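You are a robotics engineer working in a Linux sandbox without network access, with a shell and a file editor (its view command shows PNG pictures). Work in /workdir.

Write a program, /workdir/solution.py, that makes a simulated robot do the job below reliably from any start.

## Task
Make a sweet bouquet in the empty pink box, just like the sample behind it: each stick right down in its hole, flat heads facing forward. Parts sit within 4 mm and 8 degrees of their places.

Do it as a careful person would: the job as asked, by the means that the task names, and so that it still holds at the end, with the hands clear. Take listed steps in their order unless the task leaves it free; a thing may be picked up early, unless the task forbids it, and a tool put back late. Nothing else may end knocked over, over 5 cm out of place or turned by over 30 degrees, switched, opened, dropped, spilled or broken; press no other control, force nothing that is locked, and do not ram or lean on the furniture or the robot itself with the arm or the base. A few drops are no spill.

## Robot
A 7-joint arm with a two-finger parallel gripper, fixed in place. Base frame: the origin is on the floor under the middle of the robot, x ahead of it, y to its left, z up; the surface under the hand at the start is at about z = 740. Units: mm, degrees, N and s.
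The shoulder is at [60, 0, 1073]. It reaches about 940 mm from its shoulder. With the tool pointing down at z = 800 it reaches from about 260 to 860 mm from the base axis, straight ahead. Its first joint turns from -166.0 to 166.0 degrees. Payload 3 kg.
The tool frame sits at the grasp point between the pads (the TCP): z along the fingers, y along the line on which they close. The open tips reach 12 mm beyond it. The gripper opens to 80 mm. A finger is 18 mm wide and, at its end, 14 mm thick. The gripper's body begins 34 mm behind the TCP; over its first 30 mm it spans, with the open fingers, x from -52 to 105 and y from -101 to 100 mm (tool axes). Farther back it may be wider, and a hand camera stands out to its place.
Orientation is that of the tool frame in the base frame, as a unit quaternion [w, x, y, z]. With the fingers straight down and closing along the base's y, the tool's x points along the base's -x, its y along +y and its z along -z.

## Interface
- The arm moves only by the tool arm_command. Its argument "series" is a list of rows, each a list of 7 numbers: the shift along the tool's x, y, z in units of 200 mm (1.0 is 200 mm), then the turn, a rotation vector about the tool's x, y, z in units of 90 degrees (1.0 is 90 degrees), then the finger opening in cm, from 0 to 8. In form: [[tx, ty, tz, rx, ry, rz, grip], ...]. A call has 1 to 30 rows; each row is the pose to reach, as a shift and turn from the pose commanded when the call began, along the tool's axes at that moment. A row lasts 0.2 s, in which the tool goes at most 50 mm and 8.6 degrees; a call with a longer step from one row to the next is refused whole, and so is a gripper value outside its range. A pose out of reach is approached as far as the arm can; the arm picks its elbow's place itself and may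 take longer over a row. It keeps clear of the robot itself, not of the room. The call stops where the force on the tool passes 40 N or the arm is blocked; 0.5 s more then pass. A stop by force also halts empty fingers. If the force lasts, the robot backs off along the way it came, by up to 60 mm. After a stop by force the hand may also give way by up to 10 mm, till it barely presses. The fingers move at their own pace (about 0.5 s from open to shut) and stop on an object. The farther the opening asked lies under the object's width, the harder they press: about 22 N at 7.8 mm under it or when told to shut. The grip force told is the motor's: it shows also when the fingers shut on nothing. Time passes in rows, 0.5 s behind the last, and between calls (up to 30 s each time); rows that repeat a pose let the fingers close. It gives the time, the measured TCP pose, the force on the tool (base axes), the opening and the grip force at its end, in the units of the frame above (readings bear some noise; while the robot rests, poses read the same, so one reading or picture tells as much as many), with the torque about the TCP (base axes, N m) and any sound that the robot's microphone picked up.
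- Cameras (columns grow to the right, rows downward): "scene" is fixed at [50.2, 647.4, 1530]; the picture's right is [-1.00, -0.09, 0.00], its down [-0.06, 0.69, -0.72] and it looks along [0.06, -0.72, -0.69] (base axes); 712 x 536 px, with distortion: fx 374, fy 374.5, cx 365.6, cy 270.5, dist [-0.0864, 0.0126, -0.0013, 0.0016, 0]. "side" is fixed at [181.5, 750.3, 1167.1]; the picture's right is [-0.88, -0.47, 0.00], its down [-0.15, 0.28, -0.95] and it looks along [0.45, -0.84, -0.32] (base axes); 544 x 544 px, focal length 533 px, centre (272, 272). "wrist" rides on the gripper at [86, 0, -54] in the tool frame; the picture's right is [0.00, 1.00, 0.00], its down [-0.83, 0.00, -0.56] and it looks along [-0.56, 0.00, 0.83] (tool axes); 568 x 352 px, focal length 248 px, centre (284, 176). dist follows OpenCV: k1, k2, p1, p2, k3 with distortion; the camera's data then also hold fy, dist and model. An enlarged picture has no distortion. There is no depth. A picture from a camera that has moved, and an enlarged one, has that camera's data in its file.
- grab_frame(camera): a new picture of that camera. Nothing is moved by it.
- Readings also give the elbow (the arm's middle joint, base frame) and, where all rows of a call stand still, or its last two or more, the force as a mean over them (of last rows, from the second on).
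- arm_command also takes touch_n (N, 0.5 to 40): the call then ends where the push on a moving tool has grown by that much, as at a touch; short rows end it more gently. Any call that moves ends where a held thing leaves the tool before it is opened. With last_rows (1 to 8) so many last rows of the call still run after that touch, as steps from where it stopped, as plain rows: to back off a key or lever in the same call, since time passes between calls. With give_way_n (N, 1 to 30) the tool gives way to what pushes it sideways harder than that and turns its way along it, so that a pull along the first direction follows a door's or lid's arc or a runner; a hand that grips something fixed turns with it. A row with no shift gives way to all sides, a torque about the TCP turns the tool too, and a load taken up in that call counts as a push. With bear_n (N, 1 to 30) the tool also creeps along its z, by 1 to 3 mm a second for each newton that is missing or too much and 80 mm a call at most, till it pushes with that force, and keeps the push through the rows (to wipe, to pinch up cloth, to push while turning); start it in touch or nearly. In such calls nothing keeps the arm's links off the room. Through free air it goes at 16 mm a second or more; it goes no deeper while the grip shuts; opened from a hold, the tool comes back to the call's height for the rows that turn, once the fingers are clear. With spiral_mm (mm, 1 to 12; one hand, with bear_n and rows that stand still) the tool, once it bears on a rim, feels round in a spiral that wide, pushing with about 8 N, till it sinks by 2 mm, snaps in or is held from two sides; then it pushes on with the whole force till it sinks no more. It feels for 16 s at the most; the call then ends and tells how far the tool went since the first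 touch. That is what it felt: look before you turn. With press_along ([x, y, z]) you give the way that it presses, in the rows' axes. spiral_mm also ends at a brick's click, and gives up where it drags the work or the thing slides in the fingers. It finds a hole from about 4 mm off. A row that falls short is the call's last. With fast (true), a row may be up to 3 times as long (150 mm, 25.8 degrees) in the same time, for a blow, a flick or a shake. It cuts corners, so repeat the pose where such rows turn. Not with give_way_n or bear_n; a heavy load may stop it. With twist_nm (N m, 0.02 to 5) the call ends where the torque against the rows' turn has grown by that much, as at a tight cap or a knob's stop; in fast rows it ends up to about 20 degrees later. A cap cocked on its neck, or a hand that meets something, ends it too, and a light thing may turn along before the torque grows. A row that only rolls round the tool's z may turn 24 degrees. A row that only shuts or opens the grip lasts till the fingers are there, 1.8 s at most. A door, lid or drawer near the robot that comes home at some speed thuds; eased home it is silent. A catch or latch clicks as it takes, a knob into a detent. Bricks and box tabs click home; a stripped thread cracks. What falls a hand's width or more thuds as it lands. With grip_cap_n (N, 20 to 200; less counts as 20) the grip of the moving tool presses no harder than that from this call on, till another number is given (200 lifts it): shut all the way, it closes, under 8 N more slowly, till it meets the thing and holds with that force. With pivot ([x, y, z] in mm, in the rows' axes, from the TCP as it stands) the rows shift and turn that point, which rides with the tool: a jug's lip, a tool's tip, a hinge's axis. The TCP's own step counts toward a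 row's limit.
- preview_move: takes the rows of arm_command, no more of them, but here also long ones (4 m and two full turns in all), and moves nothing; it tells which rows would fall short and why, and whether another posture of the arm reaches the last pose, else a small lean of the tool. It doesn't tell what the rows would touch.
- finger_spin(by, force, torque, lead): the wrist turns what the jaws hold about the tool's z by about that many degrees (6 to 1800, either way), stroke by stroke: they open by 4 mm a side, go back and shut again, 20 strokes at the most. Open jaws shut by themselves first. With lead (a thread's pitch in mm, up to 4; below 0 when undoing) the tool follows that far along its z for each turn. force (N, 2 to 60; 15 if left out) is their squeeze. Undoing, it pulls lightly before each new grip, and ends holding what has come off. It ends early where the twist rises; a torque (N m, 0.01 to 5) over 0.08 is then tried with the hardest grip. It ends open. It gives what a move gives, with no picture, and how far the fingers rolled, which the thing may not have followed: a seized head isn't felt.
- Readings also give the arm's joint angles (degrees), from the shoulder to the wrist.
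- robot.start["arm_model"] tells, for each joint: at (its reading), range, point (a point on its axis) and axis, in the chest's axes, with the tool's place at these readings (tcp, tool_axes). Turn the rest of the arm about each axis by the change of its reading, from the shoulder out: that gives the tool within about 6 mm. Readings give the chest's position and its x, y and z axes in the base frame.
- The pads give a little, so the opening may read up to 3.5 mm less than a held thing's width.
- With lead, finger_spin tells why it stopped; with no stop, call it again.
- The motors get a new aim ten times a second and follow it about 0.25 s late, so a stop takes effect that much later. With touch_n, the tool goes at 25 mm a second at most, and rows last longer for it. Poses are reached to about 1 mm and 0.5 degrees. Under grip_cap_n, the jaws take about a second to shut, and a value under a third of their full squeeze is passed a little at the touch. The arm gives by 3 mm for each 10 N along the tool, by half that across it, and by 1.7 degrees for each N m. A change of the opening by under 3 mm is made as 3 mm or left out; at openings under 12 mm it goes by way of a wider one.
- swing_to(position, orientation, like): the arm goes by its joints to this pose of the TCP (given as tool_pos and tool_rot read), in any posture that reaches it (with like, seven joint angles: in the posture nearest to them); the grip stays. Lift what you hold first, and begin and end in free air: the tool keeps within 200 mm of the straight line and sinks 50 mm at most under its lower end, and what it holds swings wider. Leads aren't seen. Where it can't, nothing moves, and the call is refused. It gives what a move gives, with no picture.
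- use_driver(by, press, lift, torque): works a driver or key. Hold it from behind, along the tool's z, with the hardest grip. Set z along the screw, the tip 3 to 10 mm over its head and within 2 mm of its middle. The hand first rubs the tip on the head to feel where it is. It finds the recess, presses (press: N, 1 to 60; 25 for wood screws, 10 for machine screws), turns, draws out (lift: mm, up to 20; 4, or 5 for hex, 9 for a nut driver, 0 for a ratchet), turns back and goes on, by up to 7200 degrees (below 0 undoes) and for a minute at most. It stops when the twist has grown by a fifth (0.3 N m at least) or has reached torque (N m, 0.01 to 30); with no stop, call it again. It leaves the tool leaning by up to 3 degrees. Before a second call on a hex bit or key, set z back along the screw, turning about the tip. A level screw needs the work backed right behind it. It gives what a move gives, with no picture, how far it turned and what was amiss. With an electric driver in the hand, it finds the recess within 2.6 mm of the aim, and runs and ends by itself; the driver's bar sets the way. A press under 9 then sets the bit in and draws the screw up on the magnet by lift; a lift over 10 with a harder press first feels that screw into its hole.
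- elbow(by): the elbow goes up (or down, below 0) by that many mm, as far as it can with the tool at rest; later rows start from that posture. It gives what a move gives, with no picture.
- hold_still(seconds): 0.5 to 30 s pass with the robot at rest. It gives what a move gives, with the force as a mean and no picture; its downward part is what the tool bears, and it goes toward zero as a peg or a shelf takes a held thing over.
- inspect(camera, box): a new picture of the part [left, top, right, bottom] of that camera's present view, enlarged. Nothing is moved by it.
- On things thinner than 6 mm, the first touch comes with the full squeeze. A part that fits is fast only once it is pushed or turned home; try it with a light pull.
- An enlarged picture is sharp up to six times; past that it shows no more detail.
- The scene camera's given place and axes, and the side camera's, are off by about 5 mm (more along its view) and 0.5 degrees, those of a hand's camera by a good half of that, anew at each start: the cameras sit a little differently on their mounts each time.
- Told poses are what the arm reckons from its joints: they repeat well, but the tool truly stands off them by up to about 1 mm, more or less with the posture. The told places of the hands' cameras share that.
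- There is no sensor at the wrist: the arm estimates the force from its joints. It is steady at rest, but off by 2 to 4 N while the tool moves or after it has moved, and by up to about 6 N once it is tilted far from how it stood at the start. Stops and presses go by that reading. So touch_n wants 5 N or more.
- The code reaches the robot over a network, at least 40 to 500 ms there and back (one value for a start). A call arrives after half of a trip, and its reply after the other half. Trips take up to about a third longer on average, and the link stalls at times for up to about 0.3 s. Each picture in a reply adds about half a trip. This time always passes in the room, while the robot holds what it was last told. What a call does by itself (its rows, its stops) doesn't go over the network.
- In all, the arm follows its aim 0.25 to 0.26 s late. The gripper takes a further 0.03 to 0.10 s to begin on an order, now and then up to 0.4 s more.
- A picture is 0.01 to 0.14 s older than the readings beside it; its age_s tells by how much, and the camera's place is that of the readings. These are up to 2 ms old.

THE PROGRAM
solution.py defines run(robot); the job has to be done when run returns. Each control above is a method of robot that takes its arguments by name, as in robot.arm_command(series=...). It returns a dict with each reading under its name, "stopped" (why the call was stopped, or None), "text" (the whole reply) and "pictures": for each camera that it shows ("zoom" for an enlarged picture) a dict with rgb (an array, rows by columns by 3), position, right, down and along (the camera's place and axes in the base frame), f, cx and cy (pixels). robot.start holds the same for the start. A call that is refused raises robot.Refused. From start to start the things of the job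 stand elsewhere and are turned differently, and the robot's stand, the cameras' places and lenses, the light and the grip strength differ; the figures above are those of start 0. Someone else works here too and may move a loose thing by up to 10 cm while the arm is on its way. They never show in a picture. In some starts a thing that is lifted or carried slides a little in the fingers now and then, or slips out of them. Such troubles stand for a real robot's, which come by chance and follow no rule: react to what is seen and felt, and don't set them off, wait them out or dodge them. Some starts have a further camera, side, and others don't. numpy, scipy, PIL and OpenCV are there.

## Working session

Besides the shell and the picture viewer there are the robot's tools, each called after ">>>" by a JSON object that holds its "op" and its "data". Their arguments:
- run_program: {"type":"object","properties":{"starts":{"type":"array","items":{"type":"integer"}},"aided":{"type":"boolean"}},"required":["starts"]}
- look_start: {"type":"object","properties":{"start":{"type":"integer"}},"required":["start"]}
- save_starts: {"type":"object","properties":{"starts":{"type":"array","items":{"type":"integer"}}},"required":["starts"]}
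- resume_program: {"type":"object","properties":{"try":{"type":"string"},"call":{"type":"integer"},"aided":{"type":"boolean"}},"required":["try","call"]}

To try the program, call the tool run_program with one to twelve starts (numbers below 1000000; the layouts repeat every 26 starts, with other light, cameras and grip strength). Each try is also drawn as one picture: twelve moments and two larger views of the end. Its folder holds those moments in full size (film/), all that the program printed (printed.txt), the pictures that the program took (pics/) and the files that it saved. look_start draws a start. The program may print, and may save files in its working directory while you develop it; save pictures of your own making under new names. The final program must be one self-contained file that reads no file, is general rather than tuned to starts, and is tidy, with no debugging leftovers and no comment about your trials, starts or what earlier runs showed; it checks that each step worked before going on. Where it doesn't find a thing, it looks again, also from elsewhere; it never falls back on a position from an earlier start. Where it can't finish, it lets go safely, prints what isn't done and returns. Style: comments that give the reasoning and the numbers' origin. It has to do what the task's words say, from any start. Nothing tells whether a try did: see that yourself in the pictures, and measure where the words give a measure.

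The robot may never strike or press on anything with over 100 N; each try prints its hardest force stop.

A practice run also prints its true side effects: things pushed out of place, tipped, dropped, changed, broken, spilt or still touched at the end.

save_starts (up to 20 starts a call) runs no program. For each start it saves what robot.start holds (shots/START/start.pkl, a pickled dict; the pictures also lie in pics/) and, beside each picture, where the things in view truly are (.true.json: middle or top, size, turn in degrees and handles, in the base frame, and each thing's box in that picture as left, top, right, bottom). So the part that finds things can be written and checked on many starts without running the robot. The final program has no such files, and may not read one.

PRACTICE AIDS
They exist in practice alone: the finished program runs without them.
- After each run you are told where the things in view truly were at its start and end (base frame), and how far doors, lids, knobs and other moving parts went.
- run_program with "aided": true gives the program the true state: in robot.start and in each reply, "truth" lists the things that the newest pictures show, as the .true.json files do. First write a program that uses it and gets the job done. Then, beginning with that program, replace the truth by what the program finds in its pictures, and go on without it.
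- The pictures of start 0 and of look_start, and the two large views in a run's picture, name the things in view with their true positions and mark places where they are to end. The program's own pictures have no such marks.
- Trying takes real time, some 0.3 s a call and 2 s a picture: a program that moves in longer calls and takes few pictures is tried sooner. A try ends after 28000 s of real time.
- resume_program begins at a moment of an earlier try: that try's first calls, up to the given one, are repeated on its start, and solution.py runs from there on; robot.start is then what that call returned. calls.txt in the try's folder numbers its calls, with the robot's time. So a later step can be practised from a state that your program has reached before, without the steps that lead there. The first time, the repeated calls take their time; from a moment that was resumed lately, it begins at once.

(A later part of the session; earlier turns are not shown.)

```bash
cd /workdir && cat src/c_things.py; cat inh2.py; cat exp_work.py
```

```text
# ---------------------------------------------------------------- the things of the job
# All sizes are in mm and were measured on the kit itself in enlarged pictures.

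TABLE_Z = 740.0             # told; the calibration on the box refines it
REACH = 1020.0              # from the base's axis; nothing farther off can be fetched
STICK_RADIUS = 2.25
TIP_RADIUS = 1.7
HOLE_DEPTH = 30.0
PLINTH_HEIGHT = 34.0        # the sample stands on one
MOUTH_RADIUS = 5.2          # the holes are countersunk
PLAY = 2.6                  # degrees by which a stick can lean toward each side of its square hole


def ring(rx, rz, count=32):
    a = np.arange(count) * 2 * np.pi / count
    return np.c_[rx * np.cos(a), np.zeros(count), rz * np.sin(a)]


def both_faces(points, half):
    return np.r_[points + half * EY, points - half * EY]


def ball_head():
    k = np.arange(300) + 0.5            # a golden-angle spiral covers a sphere evenly
    z = 1 - k / 150
    return [13.6 * np.c_[np.sqrt(1 - z * z) * np.cos(2.4 * k), np.sqrt(1 - z * z) * np.sin(2.4 * k), z]]


def swirl_head():
    layers = [(20, 0), (20, 3), (19.2, 5), (17, 6), (11, 6), (4, 6)]
    return [np.vstack([both_faces(ring(r, r, int(2.4 * r)), half) for r, half in layers])]


def toffee_head():
    """A pillow: full thickness in the middle, flat at the seams."""
    u, v = lattice(span(-1, 1, 0.25), span(-1, 1, 0.15)).T
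    half = 0.5 + 6.5 * np.sqrt(1 - u ** 2) * (1 - v ** 2) ** 0.8
    x, z = u * (15.5 + v ** 2), 28.5 * v
    return [np.r_[np.c_[x, half, z], np.c_[x, -half, z]]]


def star_head():
    """Five kites round the middle."""
    kite = np.array([[0, 0, 0], [-7, 0, 9.7], [0, 0, 24.2], [7, 0, 9.7], [0, 0, 0]])
    kite = np.vstack([kite[:-1] + s * np.diff(kite, axis=0) for s in (0, 0.33, 0.67)])
    return [np.r_[kite, both_faces(kite, 6)] @ turn(72 * k * EY) for k in range(5)]


def bow_head():
    loops = [ring(10, 9, 20) + side * 12.5 * EX for side in (-1, 1)]
    return [np.r_[loop, both_faces(loop, 6.5)] for loop in loops] + [both_faces(ring(4, 7, 8), 8)]


class Kind:
    """A sort of sweet. Its frame is in the middle of the head: z up the stick, y out of the
    flat face. `reach` is the way from there to the stick's tip; the head is given as convex
    parts."""

    def __init__(self, name, colours, reach, parts):
        self.name, self.colours, self.reach, self.parts = name, colours, reach, parts
        head = np.vstack(parts)
        self.head = head[np.unique(np.round(head / 4), axis=0, return_index=True)[1]]
        self.half = np.abs(head).max(0)
        self.tip = -reach * EZ
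        self.neck = -head[:, 2].min()
        stick = span(-reach + STICK_RADIUS, -self.neck, 4)[:, None] * EZ
        # the whole sweet as small balls (x, y, z, radius), for clearances
        self.body = np.r_[np.c_[self.head, np.full(len(self.head), 0.3)],
                          np.c_[stick, np.full(len(stick), STICK_RADIUS)]]


BALL = Kind("ball", ("red", "yellow", "green", "purple"), 64.5, ball_head())
SWIRL = Kind("swirl", ("blue", "pink"), 100.0, swirl_head())
BOW = Kind("bow", ("pink",), 46.0, bow_head())
TOFFEE = Kind("toffee", ("orange",), 141.5, toffee_head())
STAR = Kind("star", ("gold",), 140.0, star_head())
KINDS = (BALL, SWIRL, BOW, TOFFEE, STAR)
SORTS = [(kind, colour) for kind in KINDS for colour in kind.colours]


class Holder:
    """A block with holes. Its frame is in the middle of its top, with -y to the front. A
    hole's frame is in its mouth, with z out of it and y as the holder's."""

    def __init__(self, name, size, holes, shade):
        self.name, self.size, self.shade = name, np.array(size, float), shade
        self.holes = np.array([pose(turn(fan * EY), (x, y, 0)) for x, y, fan in holes])
        self.pose = None

    def seat(self, hole, kind):
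        """The pose of a sweet that stands right down in a hole and faces forward."""
        return self.pose @ self.holes[hole] @ pose(pos=(kind.reach - HOLE_DEPTH) * EZ)

    def rows(self):
        """The holes row by row, from the front."""
        return [list(row) for _, row in itertools.groupby(range(len(self.holes)), lambda hole: self.holes[hole, 1, 3])]

    def distance(self, points):
        """Signed distance from the block."""
        local = (points - self.pose[:3, 3]) @ self.pose[:3, :3] + self.size[2] / 2 * EZ
        return box_distance(np.abs(local) - self.size / 2)

    def corners(self):
        """The four lower corners, then the four upper ones."""
        x, y, z = self.size
        return carry(self.pose, lattice([-z, 0], [-y / 2, y / 2], [-x / 2, x / 2])[:, ::-1])

    def may_hide(self, point, eye):
        """False if both lie outside the same face."""
        local = carry(inverse(self.pose), [point, eye]) + self.size[2] / 2 * EZ
        return not ((local.min(0) > self.size / 2) | (local.max(0) < -self.size / 2)).any()

    def outline(self, step=6.0):
        """Points along the top's rim, with their outward normals."""
        points, normals = [], []
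        for axis, side in itertools.product((0, 1), (-1, 1)):
            along = span(-self.size[1 - axis] / 2, self.size[1 - axis] / 2, step)[:, None]
            normal = side * np.eye(3)[axis]
            points.append(normal * self.size / 2 + along * np.eye(3)[1 - axis])
            normals.append(np.tile(normal, (len(along), 1)))
        return np.vstack(points), np.vstack(normals)


def box_distance(excess):
    """Signed distance from a box, given by how much each coordinate passes its half size."""
    return np.sqrt((np.maximum(excess, 0) ** 2).sum(-1)) + np.minimum(excess.max(-1), 0)


def bouquet_box(name, upright=0.0):
    """Each hole as x, y and the angle by which it fans out sideways (the sample's sticks)."""
    rows = {-48: [(0, 0)], -16: [(0, 0), (38, 7), (76, 14)], 16: [(20, 4), (60, 12)],
            47: [(0, 0), (38, 8.7), (76, 17)]}
    holes = sorted({(side * x, y, side * fan or upright) for y, row in rows.items() for x, fan in row
                    for side in (-1, 1)}, key=lambda hole: (hole[1], hole[0]))
    return Holder(name, (210, 132, 45), holes, "white")


def stand():
    holes = [(x, y, 0) for y in (-61.7, 0, 61.7) for x in (-74, 0, 74)]
    return Holder("stand", (190, 160, 36), holes, "dark")


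def plinth(sample):
    block = Holder("plinth", (236, 158, PLINTH_HEIGHT), [], "wood")
    block.pose = shifted(sample.pose, -sample.size[2] * EZ)
    return block


class Sweet:
    def __init__(self, kind, colour, place, holder=None, hole=None):
        self.kind, self.colour, self.pose = kind, colour, place
        self.holder, self.hole = holder, hole       # where its stick is in, if anywhere
        self.quality, self.seen_close = 0.0, False
        self.amiss = False      # in its hole, but not as it should be

    def __str__(self):
        return f"{self.colour} {self.kind.name}"

    def shade(self):
        return "ribbon" if self.kind is BOW and abs(self.pose[2, 1]) > 0.5 else self.colour

    def body(self):
        return np.c_[carry(self.pose, self.kind.body[:, :3]), self.kind.body[:, 3]]


# The hand as boxes in the tool frame (lower and upper corner): the told sizes, and the rest
# as pictures of the hand show it. A finger's y counts from its pad.
FINGER = np.array([((-9, 0, -8), (9, 14, 12)),
                   ((-10.5, 4, -18), (10.5, 21, -8)),
                   ((-10.5, 8, -34), (10.5, 27, -18))], float)
PALM = np.array([((-22, -103, -120), (22, 105, -34)),       # body and its cable
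                 ((-52, -25, -84), (-22, 25, -40)),         # block on the body's back
                 ((68, -14, -78), (106, 14, -35)),          # camera
                 ((22, -7, -96), (72, 7, -56)),             # its bracket
                 ((-33, -50, -100), (33, 50, -65)),         # flange
                 ((10, -80, -145), (80, -10, -100))], float)    # knob on the last link


def box_points(boxes, step):
    """Points over boxes, their corners among them."""
    return np.vstack([lattice(*[span(*ends, step) for ends in box.T]) for box in boxes])
import sys; sys.path.insert(0,'/workdir')
from rv import *
def held(d):
    r=Run(d); cs=[c for c in r.D['calls'] if c[0] in('grab_frame','inspect') and c[1]['camera']=='wrist']
    for i,(c,p) in enumerate(zip(cs,r.P)):
        if p[2]:
            S=r.at(max([k for k,w in enumerate(r.states) if w['pics']<=i] or [0])); v=r.view(i,S); yield i,S,v,c[2].get('truth')
if __name__=='__main__':
  ims=[]
  for d in sys.argv[2:]:
    for i,S,v,T in held(d):
        L=v.load; kind=L.sweet.kind
        if kind.name!=sys.argv[1] or on_faces(kind,inverse(L.taken)): continue
        mid=(kind.half[2]-kind.reach)/2*EZ; G=v.tool@L.taken; G2=v.tool@L.grip; R=v.tool[:3,:3]
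        t=min([t for t in T if kind.name in t['name']],key=lambda t:np.linalg.norm(t['centre']-carry(G,mid)),default=None)
        if t: print(i,'w',L.width,'true-taken',(t['centre']-carry(G,mid))@R,'true-grip',(t['centre']-carry(G2,mid))@R,'tilt',t['tilt'],round(angle_between(G[:3,2],EZ),1),round(angle_between(G2[:3,2],EZ),1),'stick in tool',-L.taken[:3,2])
        im=cv2.resize(v.rgb,None,fx=1,fy=1); 
        for g,col in ((G,(255,0,0)),(G2,(0,255,0))): dots(im,v,carry(g,kind.tip*np.linspace(.3,1,6)[:,None]),1,col)
        cv2.putText(im,str(i),(3,15),0,.5,(255,255,0),1); ims.append((i,im))
  pickle.dump(ims,open('/tmp/ims.pkl','wb'))

import pickle,time,traceback,sys,os,glob
def describe(m):
    if isinstance(m,Drag): return f"{m.sweet} DRAG {np.round(m.by[:2])} lean {angle_between(m.tool[:3,2],-EZ):.0f} cost {m.cost:.1f}"
    t0=m.sweet.pose@m.hold; t1=m.spot.pose@m.hold
    c=np.abs(m.hold[:3,1]); fam='stick' if m.width<5 else 'ball' if m.sweet.kind is BALL else 'face' if c[1]>.9 else 'long' if c[2]>.9 else 'edge'
    src='loose' if not m.sweet.holder else m.sweet.holder.name+str(m.sweet.hole)
    return f"{m.sweet} {src}->{m.spot.holder.name if m.spot.holder else 'table'} {m.spot.hole} {fam} tilt {angle_between(m.hold[:3,2],-EZ):.0f} lean {angle_between(t0[:3,2],-EZ):.0f},{angle_between(t1[:3,2],-EZ):.0f} cost {m.cost:.1f}"
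PICS=[]; STATES=[]; CALLS=[]
def state(S):
    sc=S.scene; hs=[h for h in sc.holders() if h.name!='plinth']
    def H(h): return None if h is None or h not in hs else hs.index(h)
    def sw(s): return (s.kind.name,s.colour,s.pose,H(s.holder),s.hole,s.quality)
    L=S.arm.load
    return dict(error=S.camera.error,wood=S.camera.wood,z=sc.table.z,holders=[(h.name,h.pose) for h in hs],sweets=[sw(s) for s in sc.sweets+sc.pattern],
        flags=[(s.amiss,s.seen_close) for s in sc.sweets+sc.pattern],aim=S.arm.aim,opening=S.arm.opening,reading={k:v for k,v in S.arm.reading.items() if k!='pictures'},
        load=L and (sw(L.sweet),L.grip,L.taken,L.width,L.unsure),failed=list(S.planner.failed),detours=dict(S.planner.detours),rightings=dict(S.planner.rightings),
        calls=getattr(S.robot,'calls',0),pics=len(PICS))
def restore(S,W,table):
    sc=S.scene; t=Table.__new__(Table); t.__dict__.update(table); t.z=W['z']; sc.table=t; H=[]
    for n,p in W['holders']:
        if n=='plinth': continue
        h={'box':sc.box,'sample':sc.sample}.get(n) or stand(); h.pose=p; H.append(h)
        if n=='stand': sc.stands.append(h)
    K={k.name:k for k in KINDS}
    def sw(k,c,p,h,hole,q):
        s=Sweet(K[k],c,p,None if h is None else H[h],hole); s.quality=q; return s
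    for e,f in zip(W['sweets'],W.get('flags') or [(False,True)]*99):
        s=sw(*e); s.amiss,s.seen_close=f; (sc.pattern if s.holder is sc.sample else sc.sweets).append(s)
    S.camera.error,S.camera.wood,S.camera.calibrated=W['error'],W['wood'],True
    if 'opening' in W:
        S.arm.aim,S.arm.opening,S.arm.reading=W['aim'],W['opening'],W['reading']
        if W['load']: L=S.arm.load=Load(sw(*W['load'][0]),W['load'][1],W['load'][3]); L.taken,L.unsure=W['load'][2],W['load'][4]
        S.planner.failed,S.planner.detours,S.planner.rightings=W['failed'],Counter(W['detours']),Counter(W['rightings'])
class Proxy:
    def __init__(self,robot): self._r,self.calls,self.start,self.Refused=robot,0,robot.start,robot.Refused
    def __getattr__(self,name):
        f=getattr(self._r,name)
        def call(**k):
            self.calls+=1; r=f(**k); CALLS.append((name,k,{a:b for a,b in r.items() if a not in ('pictures','text')})); return r
        return call
LAST={}
def true_things(robot):
    T=robot.grab_frame(camera='scene').get('truth')
    if isinstance(T,dict): T=T.get('things',T)
    return T or []
def watch(robot):
    if 'truth' not in robot.start: return
    T=true_things(robot); old=LAST.get('T'); LAST['T']=T
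    for t in T if old else []:
        d=min([np.linalg.norm(np.subtract(t['centre'],o['centre'])) for o in old if o['name']==t['name']],default=999)
        if d>4: print('      TRUE moved',t['name'],t['centre'],'yaw',t['yaw'],'tilt',t['tilt'],round(d))
def verdict(robot,sc):
    if 'truth' not in robot.start or sc.box.pose is None: return ''
    T=true_things(robot); b=[t for t in T if 'box' in t['name']][0]; box=bouquet_box('b'); box.pose=pose(sc.box.pose[:3,:3],(*b['centre'][:2],785)); out=[]; worst=[0,0,0]
    for s in sc.pattern:
        seat=box.seat(s.hole,s.kind); c=carry(seat,(s.kind.half[2]-s.kind.reach)/2*EZ)
        t=min([t for t in T if t['name'].startswith(s.kind.name)],key=lambda t:np.linalg.norm(t['centre']-c),default=None)
        if t is None: out.append(f'{s.hole}:unseen'); continue
        e=(t['centre']-c)@box.pose[:3,:3]; dt=t['tilt']-angle_between(seat[:3,2],EZ); dy=0 if s.kind is BALL else wrap(t['yaw']-b['yaw'],180)
        print('   TRUE',s.hole,s,e.round(1),'tilt',round(dt,1),'yaw',dy); worst=np.maximum(worst,[np.linalg.norm(e),abs(dt),abs(dy)])
        if np.linalg.norm(e)>4 or abs(dy)>6: out.append(f'{s.hole}:{np.linalg.norm(e):.1f}/{dy:.0f}')
    return f'TRUE worst {np.round(worst,1)} {out}'
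final_run=run
def run(robot):
    t0=time.time(); out=sys.stdout; sys.stdout=open('log.txt','w',buffering=1); np.set_printoptions(suppress=True,linewidth=200)
    robot=Proxy(robot); init,winit,survey,nextm=View.__init__,Worker.__init__,Worker.survey,Planner.next_move; me=[]; mode=MODE
    if isinstance(mode,tuple):
        OLD=pickle.load(open(f'/workdir/runs/{mode[0]}/states.pkl','rb')); robot.start=OLD['start']; old=next(w for w in OLD['states'] if w['calls']==mode[1]); robot.calls=mode[1]
    def keep(self,picture,camera,opening,load=None):
        init(self,picture,camera,opening,load); PICS.append((picture,opening,load and (load.sweet.kind.name,load.sweet.colour,load.grip,load.taken,load.width)))
    def born(self,r): winit(self,r); me.append(self)
    def save(): pickle.dump(dict(start=robot.start,states=STATES,calls=CALLS,table=me[0].scene.table.__dict__),open('states.pkl','wb'))
    def first(self,*a):
        if self.scene.table is None and mode=='pre':
            keys=pickle.load(open('/workdir/v/keys.pkl','rb')); now=np.r_[robot.start['joint angles'],robot.start['pictures']['wrist']['rgb'].mean((0,1))]
            W=pickle.load(open(f'/workdir/v/w/full{keys[min(keys,key=lambda k:np.abs(np.array(k)-now).sum())]}.pkl','rb')); restore(self,dict(W,z=W['table']['z']),W['table']); return
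        if self.scene.table is None and isinstance(mode,tuple): restore(self,old,OLD['table']); return
        t=time.time(); n=len(PICS); survey(self,*a); log('SURVEY',*a,'pics',n,len(PICS),round(time.time()-t),'s lacking',self.scene.lacking(self.arm.load),[f'{s} {np.round(s.pose[:3,3])} q{s.quality:.2f}' for s in self.scene.sweets if not s.holder])
    def plan(self):
        watch(robot); STATES.append(state(me[0])); save(); t=time.time(); m=nextm(self); print(f'#{len(STATES)-1} call {robot.calls} pic {len(PICS)} plan {time.time()-t:.0f}s',end=' ' if m else '\n'); return m
    View.__init__,Worker.__init__,Worker.survey,Planner.next_move=keep,born,first,plan
    err=''
    try: final_run(robot)
    except Exception as e: print(traceback.format_exc()); err=repr(e)
    S=me[0]; last=open('log.txt').read().splitlines()[-1][:100]
    try: err+=verdict(robot,S.scene)
    except Exception as e: print(traceback.format_exc())
    sys.stdout=out; STATES.append(state(S)); save(); pickle.dump(PICS,open('pics.pkl','wb'))
    L=open('log.txt').read().splitlines()
    print('t',round(time.time()-t0),'pics',len(PICS),'steps',len(STATES),'surprises',sum('SURPRISE' in l for l in L),'unfilled',S.scene.unfilled(),err,last)
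```

```bash
cd /workdir && cat src/i_plan.py
```

```text
# ---------------------------------------------------------------- planning the moves

GAP = 4.0           # between each pad and the head while the open hand comes or goes
HOVER = 60.0        # the hand stops and looks this far back from a sweet
DRAW = HOLE_DEPTH + 22      # out of a hole, to where the tip is seen clear of the hole
DETOUR = 6.0        # what a second pick costs, against 9 for the least room allowed


class Grips:
    """Ways to hold a sweet: tool poses in its frame, the widths held and what each costs."""

    def __init__(self, holds, widths, costs):
        self.holds, self.widths, self.costs = np.array(holds), np.array(widths), np.array(costs)

    def __len__(self):
        return len(self.costs)

    def __getitem__(self, index):
        return Grips(self.holds[index], self.widths[index], self.costs[index])

    def __add__(self, other):
        return Grips(*(np.concatenate([getattr(self, name), getattr(other, name)]) for name in ("holds", "widths", "costs")))

    def best(self, extra, count=None):
        """Those that stay possible with extra costs, the cheapest first."""
        costs = self.costs + extra
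        return Grips(self.holds, self.widths, costs)[np.argsort(costs)[:np.isfinite(costs).sum()][:count]]


def flush(back, normal, beyond):
    """How far along a normal the TCP is when the finger's lowest corner (12 mm ahead of it and
    9 aside) reaches so far beyond: the way to take a thing off a level top with a leaning hand."""
    along = back @ normal
    return np.sign(along) * (12 * abs(along) + 9 * np.sqrt(max(1 - along ** 2, 0)) - beyond) * normal


def edge_choices(kind, tilts, rises, abouts, slides):
    """Grips on the rim of a flat head. Those with a rise stay that much short of the far face."""
    x, y, z = 2 * kind.half
    for tilt, rise in itertools.product(tilts, rises):
        back = turn(tilt * EX) @ EZ
        if rise is None or abs(tilt) >= 30:
            place = 3 * back if rise is None else flush(back, EY, y / 2 - rise)
            cost = (1.5 if rise is None else 2 + rise / 3) + abs(tilt) / 30
            for about, slide in itertools.product(abouts if kind is SWIRL else (0,), slides):
                rot = turn(about * EY)          # a disc has many diameters
                slide *= 16 if kind is TOFFEE else 4
                yield (rot @ back, rot @ EX, rot @ (place + (slide + 7 * (kind is STAR)) * EZ), x,
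                       cost + abs(about) / 25 + 2 * bool(slide))
            for side in (-1, 1) * (kind is TOFFEE and 45 <= abs(tilt)):         # lengthwise, beside the stick
                rot = turn(90 * EY)
                yield rot @ back, EZ, rot @ place + 14.5 * side * EX, z, cost + 6


def plain_choices(kind):
    """Yields the way back from the head, the line of closing, the TCP, the width and the cost.
    A grip on the flat faces from above is best, as it squares the head in the pads."""
    if kind is BALL:
        for about, tilt, roll in itertools.product(range(0, 360, 30), range(0, 121, 15), range(0, 180, 30)):
            rot = turn(about * EZ) @ turn(tilt * EY) @ turn(roll * EZ)
            if tilt or not about:
                yield rot[:, 2], rot[:, 1], 5 * rot[:, 2], 2 * kind.half[0], tilt / 30
        return
    for tilt, depth in itertools.product(range(-90, 91, 15), (3, 9)):
        back = turn(tilt * EY) @ EZ
        if depth < kind.half[2] / 2:
            yield back, EY, depth * back, 2 * kind.half[1], abs(tilt) / 30
    yield from edge_choices(kind, range(-135, 136, 15), (None, 1.5), (0, -25, 25, -50, 50), (0,))


def tight_choices(kind):
    """More grips for a sweet that lies in a tight place, with its y upright: in finer steps,
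    off the middle of the pads, and on the stick."""
    if kind is BALL:
        for about, tilt, slant in lattice(np.arange(0, 180, 7.5), range(-60, 61, 15), (-20, -10, 0, 10, 20)):
            rot = turn(-90 * EX) @ turn(about * EZ) @ turn(slant * EX) @ turn(tilt * EY)
            for aside, depth in ((0, 6), (-4, 6), (4, 6)):
                yield (rot[:, 2], rot[:, 1], rot @ (aside, 0, depth), 2 * kind.half[0],
                       1 + abs(aside) / 2 + angle_between(rot[:, 2], EZ) / 30)
    else:
        tilts = [side * tilt for side in (-1, 1) for tilt in range(40, 141, 10)]
        yield from edge_choices(kind, tilts, (1.5, 3.5), range(-50, 51, 10), (-1, 0, 1))
        for tilt, depth, slide in lattice(tilts, (0.1, 0.4), (-0.8, -0.55, -0.3, 0.3)):       # one that stands on its rim
            back = turn(tilt * EY) @ EZ
            yield back, EY, kind.half * (depth * back + slide * EZ), 2 * kind.half[1], 1 + abs(tilt) / 30 + 3 * abs(slide)
    for below, about, tilt in lattice(np.arange(14, kind.reach - kind.neck - 5, 12), range(0, 360, 15), range(45, 136, 15)):
        rot, back = turn(about * EZ), turn(tilt * EX) @ EZ
        if kind is BALL or about % 45 == 0:
            yield (rot @ back, rot @ EX, rot @ flush(back, EY, 4.3) - (kind.neck + below) * EZ, 2 * STICK_RADIUS,
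                   5 + below / 30 + tilt / 60 + abs(tilt - 90) / 20)


@functools.cache
def grips_of(kind, choices=plain_choices):
    """Each choice with the camera on either side, unless the hand itself would meet the sweet."""
    backs, closings, places, widths, costs = (np.array(column * 2) for column in zip(*choices(kind)))
    closings[len(closings) // 2:] *= -1
    grips = Grips(frame_of(-backs, closings, places), widths, costs)
    room = np.min([hand_to_balls(backed(grips.holds, by), grips.widths + 2 * GAP, kind.body) for by in (0, 15, 30)], 0)
    return grips[room > 1]


def on_faces(kind, holds):
    """Whether grips close on the two flat faces of a head."""
    return (np.abs(holds[..., 1, 1]) > 0.9) & (holds[..., 2, 3] > -kind.neck)


def unseen(kind, holds):
    """Whether grips put the stick out of the camera's view (47 and 34 degrees to each side)."""
    seen = carry(inverse(holds @ MOUNT), [0.6 * kind.tip])[:, 0]
    return (np.abs(seen[:, :2]) > seen[:, 2:] * (1.07, 0.67)).any(1)


def tightness(room):
    """The cost of little room: none from 8 mm on. Under what is needed it is a last resort,
    since a finger may then land on something and has to try again."""
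    return np.where(room < 0, np.inf, np.maximum(8 - room, 0) ** 2 / 4 + 12 * np.maximum(NEED - room, 0))


def leaning(tools):
    """The cost of a tool far from upright; level is the most that the table allows."""
    lean = angle_between(tools[:, :3, 2], -EZ)
    return np.where(lean > 92, np.inf, np.maximum(lean - 45, 0) / 15)


class Spot:
    """A place for a sweet, with the way out of it."""

    def __init__(self, place, holder=None, hole=None, cost=0.0):
        self.pose, self.holder, self.hole, self.cost = place, holder, hole, cost
        self.out = DRAW * (place[:3, 2] if holder else EZ)


class Move:
    """One sweet's trip: how it is held and lifted, and where it goes."""

    def __init__(self, sweet, hold, width, out, spot, cost):
        self.sweet, self.hold, self.width, self.out, self.spot, self.cost = sweet, hold, width, out, spot, cost


def rate_grips(obstacles, grips, places, outs):
    """What it costs to use grips at places: the open hand comes in along its fingers, and
    the shut hand goes the way out (or the same in reverse). Infinite where it cannot."""
    tools = places @ grips.holds
    costs, tight = leaning(tools), np.zeros(len(grips))
    stages = [(backed(tools, by), 2 * GAP) for by in (0, HOVER / 3, HOVER * 2 / 3, HOVER)]
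    stages += [(shifted(tools, share * outs), 0) for share in (0.5, 1)]
    for poses, gap in stages:
        alive = np.isfinite(costs + tight)
        if alive.any():
            room = obstacles.hand_room(poses[alive], grips.widths[alive] + gap)
            tight[alive] = np.maximum(tight[alive], tightness(room)) + 0.1 * tightness(room)
    first = np.zeros((len(grips), 7))
    for stage in (0, 3, 5):
        alive = np.isfinite(costs + tight)
        if alive.any():
            room, q = obstacles.arm_room(stages[stage][0][alive])
            first[alive] = q if stage == 0 else first[alive]
            swing = np.abs(q - first[alive]).max(1)     # large near a singular posture
            costs[alive] += tightness(room - 2) / 3 + np.where(swing < 40, np.maximum(swing - 20, 0) / 4, np.inf)
    return costs + tight


def way_out(sweet, obstacles):
    """How a sweet is lifted: out of its hole, or as nearly straight up as takes it away from
    all that it touches. None if something lies on it."""
    if sweet.holder:
        ways = (sweet.holder.pose @ sweet.holder.holes[sweet.hole])[None, :3, 2]
    else:
        ways = [EZ] + [turn(about * EZ) @ turn(slant * EY) @ EZ for slant in (25, 50) for about in range(0, 360, 45)]
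    body = sweet.body()[sweet.kind.body[:, 2] > HOLE_DEPTH + 4 - sweet.kind.reach] if sweet.holder else sweet.body()
    for way in ways:
        room = obstacles.to_all(body[:, :3] + span(0, DRAW, 3)[:, None, None] * way) - body[:, 3]
        if (room > np.minimum(room[0], 1) - 2).all():       # a brush of 2 mm is within what is known
            return DRAW * way
    return None


def costs_at(spots, grips, obstacles):
    """For each spot, the least that any of the grips costs there."""
    if not spots or not len(grips):
        return np.full(len(spots), np.inf)
    spot, grip = lattice(range(len(spots)), range(len(grips))).T
    places, outs = np.array([one.pose for one in spots]), np.array([one.out for one in spots])
    return (grips.costs[grip] + rate_grips(obstacles, grips[grip], places[spot], outs[spot])).reshape(len(spots), -1).min(1)


def priced(spots, costs):
    for spot, cost in zip(spots, costs):
        spot.cost = cost
    return [spot for spot in spots if np.isfinite(spot.cost)]


def cheapest_moves(sweet, picks, out, spots, obstacles):
    """Pairs of grip and spot are tried in the order of the least that they could cost, till
    no cheaper one is to be had."""
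    if not spots or not len(picks):
        return []
    grip, spot = lattice(range(len(picks)), range(len(spots))).T
    places, outs, extras = (np.array([getattr(one, name) for one in spots])[spot] for name in ("pose", "out", "cost"))
    blind = unseen(sweet.kind, picks.holds) * np.where(on_faces(sweet.kind, picks.holds), DETOUR, 2 * DETOUR)
    known = picks.costs[grip] + extras + blind[grip] * np.array([bool(one.holder) for one in spots])[spot]
    least = known + leaning(places @ picks.holds[grip])
    order, moves = np.argsort(least)[:min(np.isfinite(least).sum(), 3000)], []
    for batch in np.split(order, range(150, len(order), 150)):
        if not len(batch) or len(moves) > 3 and moves[0].cost < least[batch[0]] + 1.5:
            break
        costs = known[batch] + rate_grips(obstacles, picks[grip[batch]], places[batch], outs[batch])
        moves += [Move(sweet, picks.holds[grip[i]], picks.widths[grip[i]], out, spots[spot[i]], cost)
                  for i, cost in zip(batch, costs) if np.isfinite(cost)]
        moves.sort(key=lambda move: move.cost)
    return moves[:8]


class Lane:
    """The room that the arm and a sweet need: the hand's poses, and the sweet's shifts."""

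    def __init__(self, model, sweet, tools, opening, shifts):
        self.tools, self.openings = np.array(tools), np.full(len(tools), opening)
        self.swept = cKDTree((sweet.body()[:, :3] + shifts[:, None]).reshape(-1, 3))
        self.links = link_balls(model, model.posture(self.tools)[0])

    def blocked_by(self, kind, place):
        body = np.c_[carry(place, kind.body[:, :3]), kind.body[:, 3]]
        return (hand_to_balls(self.tools, self.openings, body).min() < 5 or self.swept.query(body[:, :3])[0].min() < 4
                or (cKDTree(body[:, :3]).query(self.links)[0] - LINK_RADII).min() < 10)


def grip_lanes(model, sweet, grips, out):
    """Yields the cost and the lane of each grip."""
    for tool, width, cost in zip(sweet.pose @ grips.holds, grips.widths, grips.costs):
        tools = [backed(tool, by) for by in (0, 30, HOVER)] + [shifted(tool, out)]
        yield cost, Lane(model, sweet, tools, width + 2 * GAP, span(0.15, 1, 0.08)[:, None] * out)


class Drag:
    """A lying sweet that no grip can reach is pressed by the shut fingertips and drawn along."""

    def __init__(self, sweet, tool, place, cost):
        self.sweet, self.tool, self.place, self.cost = sweet, tool, place, cost
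        self.by = (place - sweet.pose)[:3, 3]

    def lane(self, model):
        shifts = span(0, 1, 0.1)[:, None] * self.by
        tools = [shifted(self.tool, shift + height * EZ) for shift in shifts for height in (0, HOVER)]
        return Lane(model, self.sweet, tools, 0, np.r_[shifts, 8 * EZ[None]] + 3 * EZ)


def presses(sweet):
    """Tool poses with the lowest part of the shut fingertips (18 by 28 mm) on a head. They
    keep their hold on it up to a lean of 30 degrees."""
    rots = np.array([turn(about * EZ) @ turn(lean * EY) @ turn(roll * EZ) @ DOWN for lean in (0, 10, 20, 30)
                     for about in range(0, 360 if lean else 1, 30) for roll in range(0, 360, 30 if lean else 10)])
    lowest = np.c_[np.clip(-10 * rots[:, 2, :2], -1, 1) * (9, 14), np.full(len(rots), 12)]
    top = (*sweet.pose[:2, 3], sweet.body()[:, 2].max())
    return pose(rots, top - (rots @ lowest[..., None])[..., 0])


def rate_presses(obstacles, tools):
    """What it costs to come straight down to these poses with the fingers shut, or to leave them."""
    costs = angle_between(tools[:, :3, 2], -EZ) / 15
    for height in (0, HOVER / 2, HOVER):
        alive = np.isfinite(costs)
        if alive.any():
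            costs[alive] += tightness(obstacles.hand_room(shifted(tools[alive], height * EZ), 0)) / (1 + height / 20)
    for height in (0, HOVER):
        alive = np.isfinite(costs)
        if alive.any():
            costs[alive] += tightness(obstacles.arm_room(shifted(tools[alive], height * EZ))[0]) / 3
    return costs


def drawn_along(sweet, way, obstacles):
    """Yields the poses, every 10 mm, of a sweet drawn along by its head, for as long as it brushes
    no harder against anything than at first. A trailing stick that meets a block swings aside."""
    def rooms(place, measure):
        return measure(carry(place, body[:, :3]) + 2 * EZ) - body[:, 3]

    body, place = sweet.kind.body, sweet.pose
    least = np.minimum(rooms(place, obstacles.to_all), 1) - 1
    for _ in range(24):
        place = shifted(place, 10 * way)
        under = place[:3, 3] - (sweet.kind.half[1] + 12) * EZ
        for _ in range(5):
            if (rooms(place, obstacles.to_solids) < least).any() and way @ place[:3, 2] > 0:
                place = pose(turn(3 * np.sign(np.cross(place[:3, 2], way)[2]) * EZ) @ place[:3, :3], place[:3, 3])
        if ((rooms(place, obstacles.to_all) < least - 1).any() or obstacles.to_solids(under[None])[0] > -6
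                or obstacles.table.inside(under) < 50):
            return
        yield place


def straight_drags(sweet, obstacles):
    """The drags that the sweet and the hand can make, every 20 degrees and 30 mm."""
< truncated lines 297-335 >
...ps([inverse(self.arm.load.grip)], [self.arm.load.width], [0.0]), None
        found, out = grips_of(sweet.kind)[:0], way_out(sweet, obstacles)
        for choices in (plain_choices, tight_choices):
            if out is not None and (choices is plain_choices or not sweet.holder and found.costs.min(initial=99) > DETOUR):
                grips = grips_of(sweet.kind, choices)
                grips = grips.best(rate_grips(obstacles, grips, sweet.pose, out) + self.shunned(sweet.pose @ grips.holds), 120)
                found = (found + grips).best(0, 120)
        return found, out

    def seats(self, sweet, holder, holes, obstacles):
        """In the box a flat head faces forward, with either face; elsewhere it may turn freely."""
        kind = sweet.kind
        spins = range(0, 360, 180 if holder is self.scene.box and kind is not BALL else 30)
        above = kind.body[kind.body[:, 2] > HOLE_DEPTH + 5 - kind.reach]
        spots = [Spot(holder.seat(hole, kind) @ pose(turn(spin * EZ)), holder, hole) for hole in holes for spin in spins
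                 if hole in self.scene.free_holes(holder) or (holder, hole) == (sweet.holder, sweet.hole)]
        return [spot for spot in spots if (obstacles.to_all(
            carry(spot.pose, above[:, :3]) + np.array([0, 0.5, 1])[:, None, None] * spot.out) - above[:, 3]).min() > 0]

    def goals(self, sweet, holes, obstacles):
        return self.seats(sweet, self.scene.box, [hole for hole in holes if str(self.scene.wanted(hole)) == str(sweet)], obstacles)

    def stand_spots(self, sweet, goals, obstacles):
        """Holes of the stands in which a sweet can be taken anew, by a grip that suits a goal.
        One that is only put aside has no goal yet, and any plain grip will do."""
        spots = [spot for block in self.scene.stands for spot in self.seats(sweet, block, self.scene.free_holes(block), obstacles)]
        grips = grips_of(sweet.kind).best(0, 60)
        grips = grips.best(np.min([rate_grips(obstacles, grips, goal.pose, goal.out) for goal in goals] or [0], 0),
                           30 if sweet.kind is BALL else 8)
        costs = costs_at(spots, grips, obstacles)
        return priced(spots, (costs if goals else np.minimum(costs, DETOUR)) + DETOUR * (1 + self.detours[str(sweet)] / 2))

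    def table_spots(self, sweet, obstacles):
        """Places where a sweet can lie in the open and be taken from beyond its head, by a
        hand that leans 45 degrees, and so leans no more than that when it has righted it."""
        table, kind = self.scene.table, sweet.kind
        heads = lattice(np.arange(-800, 801, 60), np.arange(-800, 801, 60), [table.z + kind.half[1] + 1])
        radius = np.linalg.norm(heads[:, :2], axis=1)
        heads = heads[(radius > 380) & (radius < 760) & (table.inside(heads) > 100)]
        around = lattice(span(-120, 120, 30), span(-120, 120, 30), [45])
        heads = heads[obstacles.to_all(heads[:, None] + around, 40).min(1) > 25]
        heads = heads[np.argsort(np.linalg.norm(heads - self.scene.box.pose[:3, 3], axis=1))[:12:2]]
        spots = [Spot(frame_of(turn(yaw * EZ) @ EX, face * EZ, head))
                 for head in heads for yaw in range(0, 360, 30) for face in (-1, 1)]
        spots = [spot for spot in spots if table.inside(carry(spot.pose, kind.tip)) > 30
                 and obstacles.sweet_room(kind, shifted(spot.pose, 20 * EZ)[None])[0] > 15]
        grips = grips_of(kind)
        grips = grips[(np.abs(grips.holds[:, 0, 1]) > 0.99) & (np.abs(np.abs(grips.holds[:, 1, 2]) - 0.707) < 0.01)
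                      & (grips.holds[:, 2, 2] < 0)]
        return priced(spots, costs_at(spots, grips, obstacles) + DETOUR * (2 + self.detours[str(sweet)]))

    def passable(self, move):
        """Whether the arm has a way to the sweet, and with it to its spot."""
        arm, sweet = self.arm, move.sweet
        start = arm.aim if arm.load else shifted(sweet.pose @ move.hold, move.out)
        goal = shifted(move.spot.pose @ move.hold, move.spot.out)
        load = Load(sweet, inverse(move.hold), move.width)
        if find_way(arm, self.scene.obstacles([sweet]), start, goal, move.width, load) is None:
            return False
        hover = backed(sweet.pose @ move.hold, HOVER)
        return arm.load or find_way(arm, self.scene.obstacles(), arm.aim, hover, move.width + 2 * GAP) is not None

    def first_passable(self, moves):
        return next((move for move in sorted(moves, key=lambda move: move.cost)[:12] if self.passable(move)), None)

    def route(self, sweets, holes, lane=None, aside=False, only_easy=False):
        """A move that takes one of the sweets toward one of the box's holes: straight there if
        that is easy, else by way of a stand or of the open table, for a better grip. With
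        `aside` it is enough that the sweet leaves its place. It is not put down in `lane`."""
        def moves_to(spots, sweet, picks, out, obstacles):
            spots = [spot for spot in spots if not (lane and lane.blocked_by(sweet.kind, spot.pose))]
            if self.arm.load:
                spots = [spot for spot in spots if not (spot.holder and self.arm.load.unsure)
                         and not np.any(self.shunned(spot.pose @ picks.holds))]
            return cheapest_moves(sweet, picks, out, spots, obstacles)

        cases, moves = [], []
        for sweet in sweets:
            obstacles = self.scene.obstacles([sweet])
            goals = self.goals(sweet, holes, obstacles)
            picks, out = self.picks(sweet, obstacles) if goals or aside else ([], None)
            if len(picks):
                cases.append((goals, (sweet, picks, out, obstacles)))
                direct = moves_to(*cases[-1][:1], *cases[-1][1])
                moves += direct
                easy = self.first_passable(move for move in direct if move.cost < 1.5 * DETOUR)
                if easy:
                    return easy
        if only_easy:
            return None
        for goals, case in cases:
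            if min((move.cost for move in moves), default=np.inf) > 2.5 * DETOUR or case is cases[0][1]:
                moves += moves_to(self.stand_spots(case[0], goals, case[3]), *case)
        for _, case in cases:
            sweet, picks, _, obstacles = case
            handy = ((picks.costs < DETOUR) & (picks.holds[:, 2, 2] < -0.7)).any() and not self.arm.load
            if min((move.cost for move in moves), default=np.inf) > 3 * DETOUR and not sweet.holder and (lane or not handy):
                moves += moves_to(self.table_spots(sweet, obstacles), *case)
        return self.first_passable(moves)

    def drags(self, sweet, obstacles):
        """Drags after which a sweet is much easier to take, the best first."""
        if sweet.holder or sweet.kind is BALL or self.detours[str(sweet)] > 8 or way_out(sweet, obstacles) is None:
            return []
        now = self.picks(sweet, obstacles)[0].costs.min(initial=np.inf)
        drags = straight_drags(sweet, obstacles) if now > 2 * DETOUR else []
        grips = grips_of(sweet.kind)
        grips = grips[np.isfinite(leaning(sweet.pose @ grips.holds)) & (np.abs((sweet.pose @ grips.holds)[:, 2, 1]) < 0.3)]
        ends = costs_at([Spot(drag.place) for drag in drags], grips, obstacles)
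        for drag, end in zip(drags, ends):
            drag.cost += DETOUR + 2 * end + np.sum(self.shunned(drag.tool[None]))
        return sorted((drag for drag, end in zip(drags, ends) if end < now - DETOUR), key=lambda drag: drag.cost)

    def drag(self, sweets):
        drags = [drag for sweet in sweets for drag in self.drags(sweet, self.scene.obstacles([sweet]))[:3]]
        return next((drag for drag in sorted(drags, key=lambda drag: drag.cost) if find_way(
            self.arm, self.scene.obstacles(), self.arm.aim, shifted(drag.tool, HOVER * EZ), 0)), None)

    def lanes(self, sweet, holes, movable):
        """The picks, drags and ways into the box that would be much easier without the movable
        sweets, each with its cost."""
        model, bare, full = self.arm.model, self.scene.obstacles([sweet, *movable]), self.scene.obstacles([sweet])
        picks, out = self.picks(sweet, bare)
        picks = picks[picks.costs < self.picks(sweet, full)[0].costs.min(initial=np.inf) - DETOUR]
        yield from grip_lanes(model, sweet, picks[:20], out)
        yield from ((drag.cost, drag.lane(model)) for drag in self.drags(sweet, bare)[:8])
        grips = grips_of(sweet.kind).best(0, 60)
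        now = costs_at(self.goals(sweet, holes, full), grips, full).min(initial=np.inf)
        for goal in self.goals(sweet, holes, bare)[:4] if now > 2 * DETOUR else ():
            puts = grips.best(rate_grips(bare, grips, goal.pose, goal.out), 6)
            yield from grip_lanes(model, Sweet(sweet.kind, sweet.colour, goal.pose), puts[puts.costs < now - DETOUR], goal.out)

    def unblock(self, sweets, holes):
        """A move that takes another sweet out of the lane that the fewest block. One that is
        in its place in the box counts double, as it has to go back."""
        scene, options = self.scene, []
        for sweet in sweets:
            movable = [other for other in scene.sweets if (other in scene.kit() or scene.placed(other))
                       and other is not sweet and self.detours[str(other)] <= 8]
            for cost, lane in self.lanes(sweet, holes, movable):
                blockers = [other for other in movable if lane.blocked_by(other.kind, other.pose)]
                options.append((cost + DETOUR * sum(1 + scene.placed(other) for other in blockers), lane, blockers))
        for _, lane, blockers in sorted((option for option in options if option[2]), key=lambda option: option[0])[:5]:
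            move = self.route(blockers, holes, lane, aside=True) or self.drag(blockers)
            if move:
                return move
        return None

    def advance(self, sweets, holes, aside=False):
        """A move that brings one of the sweets nearer to the box: itself, or what is in its way."""
        move = self.route(sweets, holes, aside=aside)
        if move is None or move.cost > 4.5 * DETOUR:
            move = self.drag(sweets) or self.unblock(sweets, holes) or move
        return move

    def righting(self, sweet):
        """A pinch that sets a sweet right in its own hole, by its faces if it has any."""
        box, grips = self.scene.box, grips_of(sweet.kind)
        seat = box.seat(sweet.hole, sweet.kind)
        if sweet.kind is BALL:
            seat = frame_of(seat[:3, 2], sweet.pose[:3, 1], seat[:3, 3])
        else:
            seat = frame_of(seat[:3, 2], seat[:3, 1] * np.sign(seat[:3, 1] @ sweet.pose[:3, 1]), seat[:3, 3])
            grips = grips[on_faces(sweet.kind, grips.holds)]
        obstacles = self.scene.obstacles([sweet])
        grips = grips.best(np.maximum(*(rate_grips(obstacles, grips, place, 2 * EZ) for place in (sweet.pose, seat)))
                           + self.shunned(sweet.pose @ grips.holds), 6)
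        return next((Move(sweet, hold, width, 2 * EZ, Spot(seat, box, sweet.hole), cost)
                     for hold, width, cost in zip(grips.holds, grips.widths, grips.costs)
                     if find_way(self.arm, self.scene.obstacles(), self.arm.aim, backed(sweet.pose @ hold, HOVER), width + 2 * GAP)), None)

    def later(self, holes):
        """The obstacles as they will be when these holes are filled and the kit is gone."""
        box = self.scene.box
        filled = [Sweet(one.kind, one.colour, box.seat(one.hole, one.kind)) for one in self.scene.pattern if one.hole in holes]
        return self.scene.obstacles(self.scene.kit(), filled)

    def urgent(self, sweet, rows):
        """Whether a loose sweet had better be fetched before the next row goes into the box:
        because the sweets before it would shut it in, or because it is hard to take and
        the arm will need the room over the box, which only the balls leave free."""
        if self.scene.wanted(rows[0][0]).kind.reach > BALL.reach:
            if self.picks(sweet, self.scene.obstacles([sweet]))[0].costs.min(initial=np.inf) > 2 * DETOUR:
                return True
        if self.scene.box.distance(sweet.pose[:3, 3]) > 160:
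            return False
        last = max(i for i, row in enumerate(rows) if str(sweet) in [str(self.scene.wanted(hole)) for hole in row])
        now, then = (self.picks(sweet, self.later(holes))[0].costs.min(initial=np.inf) for holes in ([], sum(rows[:last + 1], [])))
        return then >= max(now + 3, DETOUR)

    def cost_as_last(self, hole, holes):
        """What it costs to fill a hole after the other ones."""
        kind, obstacles = self.scene.wanted(hole).kind, self.later(set(holes) - {hole})
        return costs_at([Spot(self.scene.box.seat(hole, kind), self.scene.box)], grips_of(kind).best(0, 150), obstacles)[0]

    def layers(self, row):
        """Splits a row so that the holes which their neighbours would shut in come first."""
        costs = np.array([self.cost_as_last(hole, row) for hole in row])
        hard = [hole for hole, cost in zip(row, costs) if cost > max(DETOUR, costs.min() + 1)]
        return (self.layers(hard) if hard else []) + [[hole for hole in row if hole not in hard]]

    def rows(self):
        """The holes still to be filled, row by row. The front row may come last if the hand
        can still get at it then: in the stand its sweets are hemmed in by taller ones."""
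        holes = self.scene.unfilled()
        rows = [[hole for hole in row if hole in holes] for row in self.scene.box.rows() if set(row) & set(holes)]
        if len(rows) > 1 and rows[0] == [0] and self.cost_as_last(0, holes) < 1.5 * DETOUR:
            rows.append(rows.pop(0))
        return self.layers(rows[0]) + rows[1:] if rows else []

    def next_move(self):
        """The move to make now, or None if there is nothing more that can be done."""
        def needed(holes):
            sorts = {str(self.scene.wanted(hole)) for hole in holes}
            return sorted((sweet for sweet in self.scene.kit() if str(sweet) in sorts), key=lambda sweet: bool(sweet.holder))

        for sweet in self.scene.sweets:
            if sweet.amiss and self.scene.placed(sweet) and self.rightings[sweet.hole] < 3 and not self.arm.load:
                move = self.righting(sweet)
                if move:
                    return move
        rows = self.rows()
        if not rows:
            return None
        now = rows[0] + [0] * (rows[-1] == [0])
        if self.arm.load:
            return self.route([self.arm.load.sweet], now, aside=True)
        urgent = [sweet for sweet in needed(sum(rows, [])) if not sweet.holder and self.urgent(sweet, rows)]
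        move = urgent and self.advance(urgent, now, aside=True)
        move = move or rows[0] != now and self.route(needed([0]), [0], only_easy=True)
        for row in rows:
            move = move or self.advance(needed(row), row)
        return move or None
```

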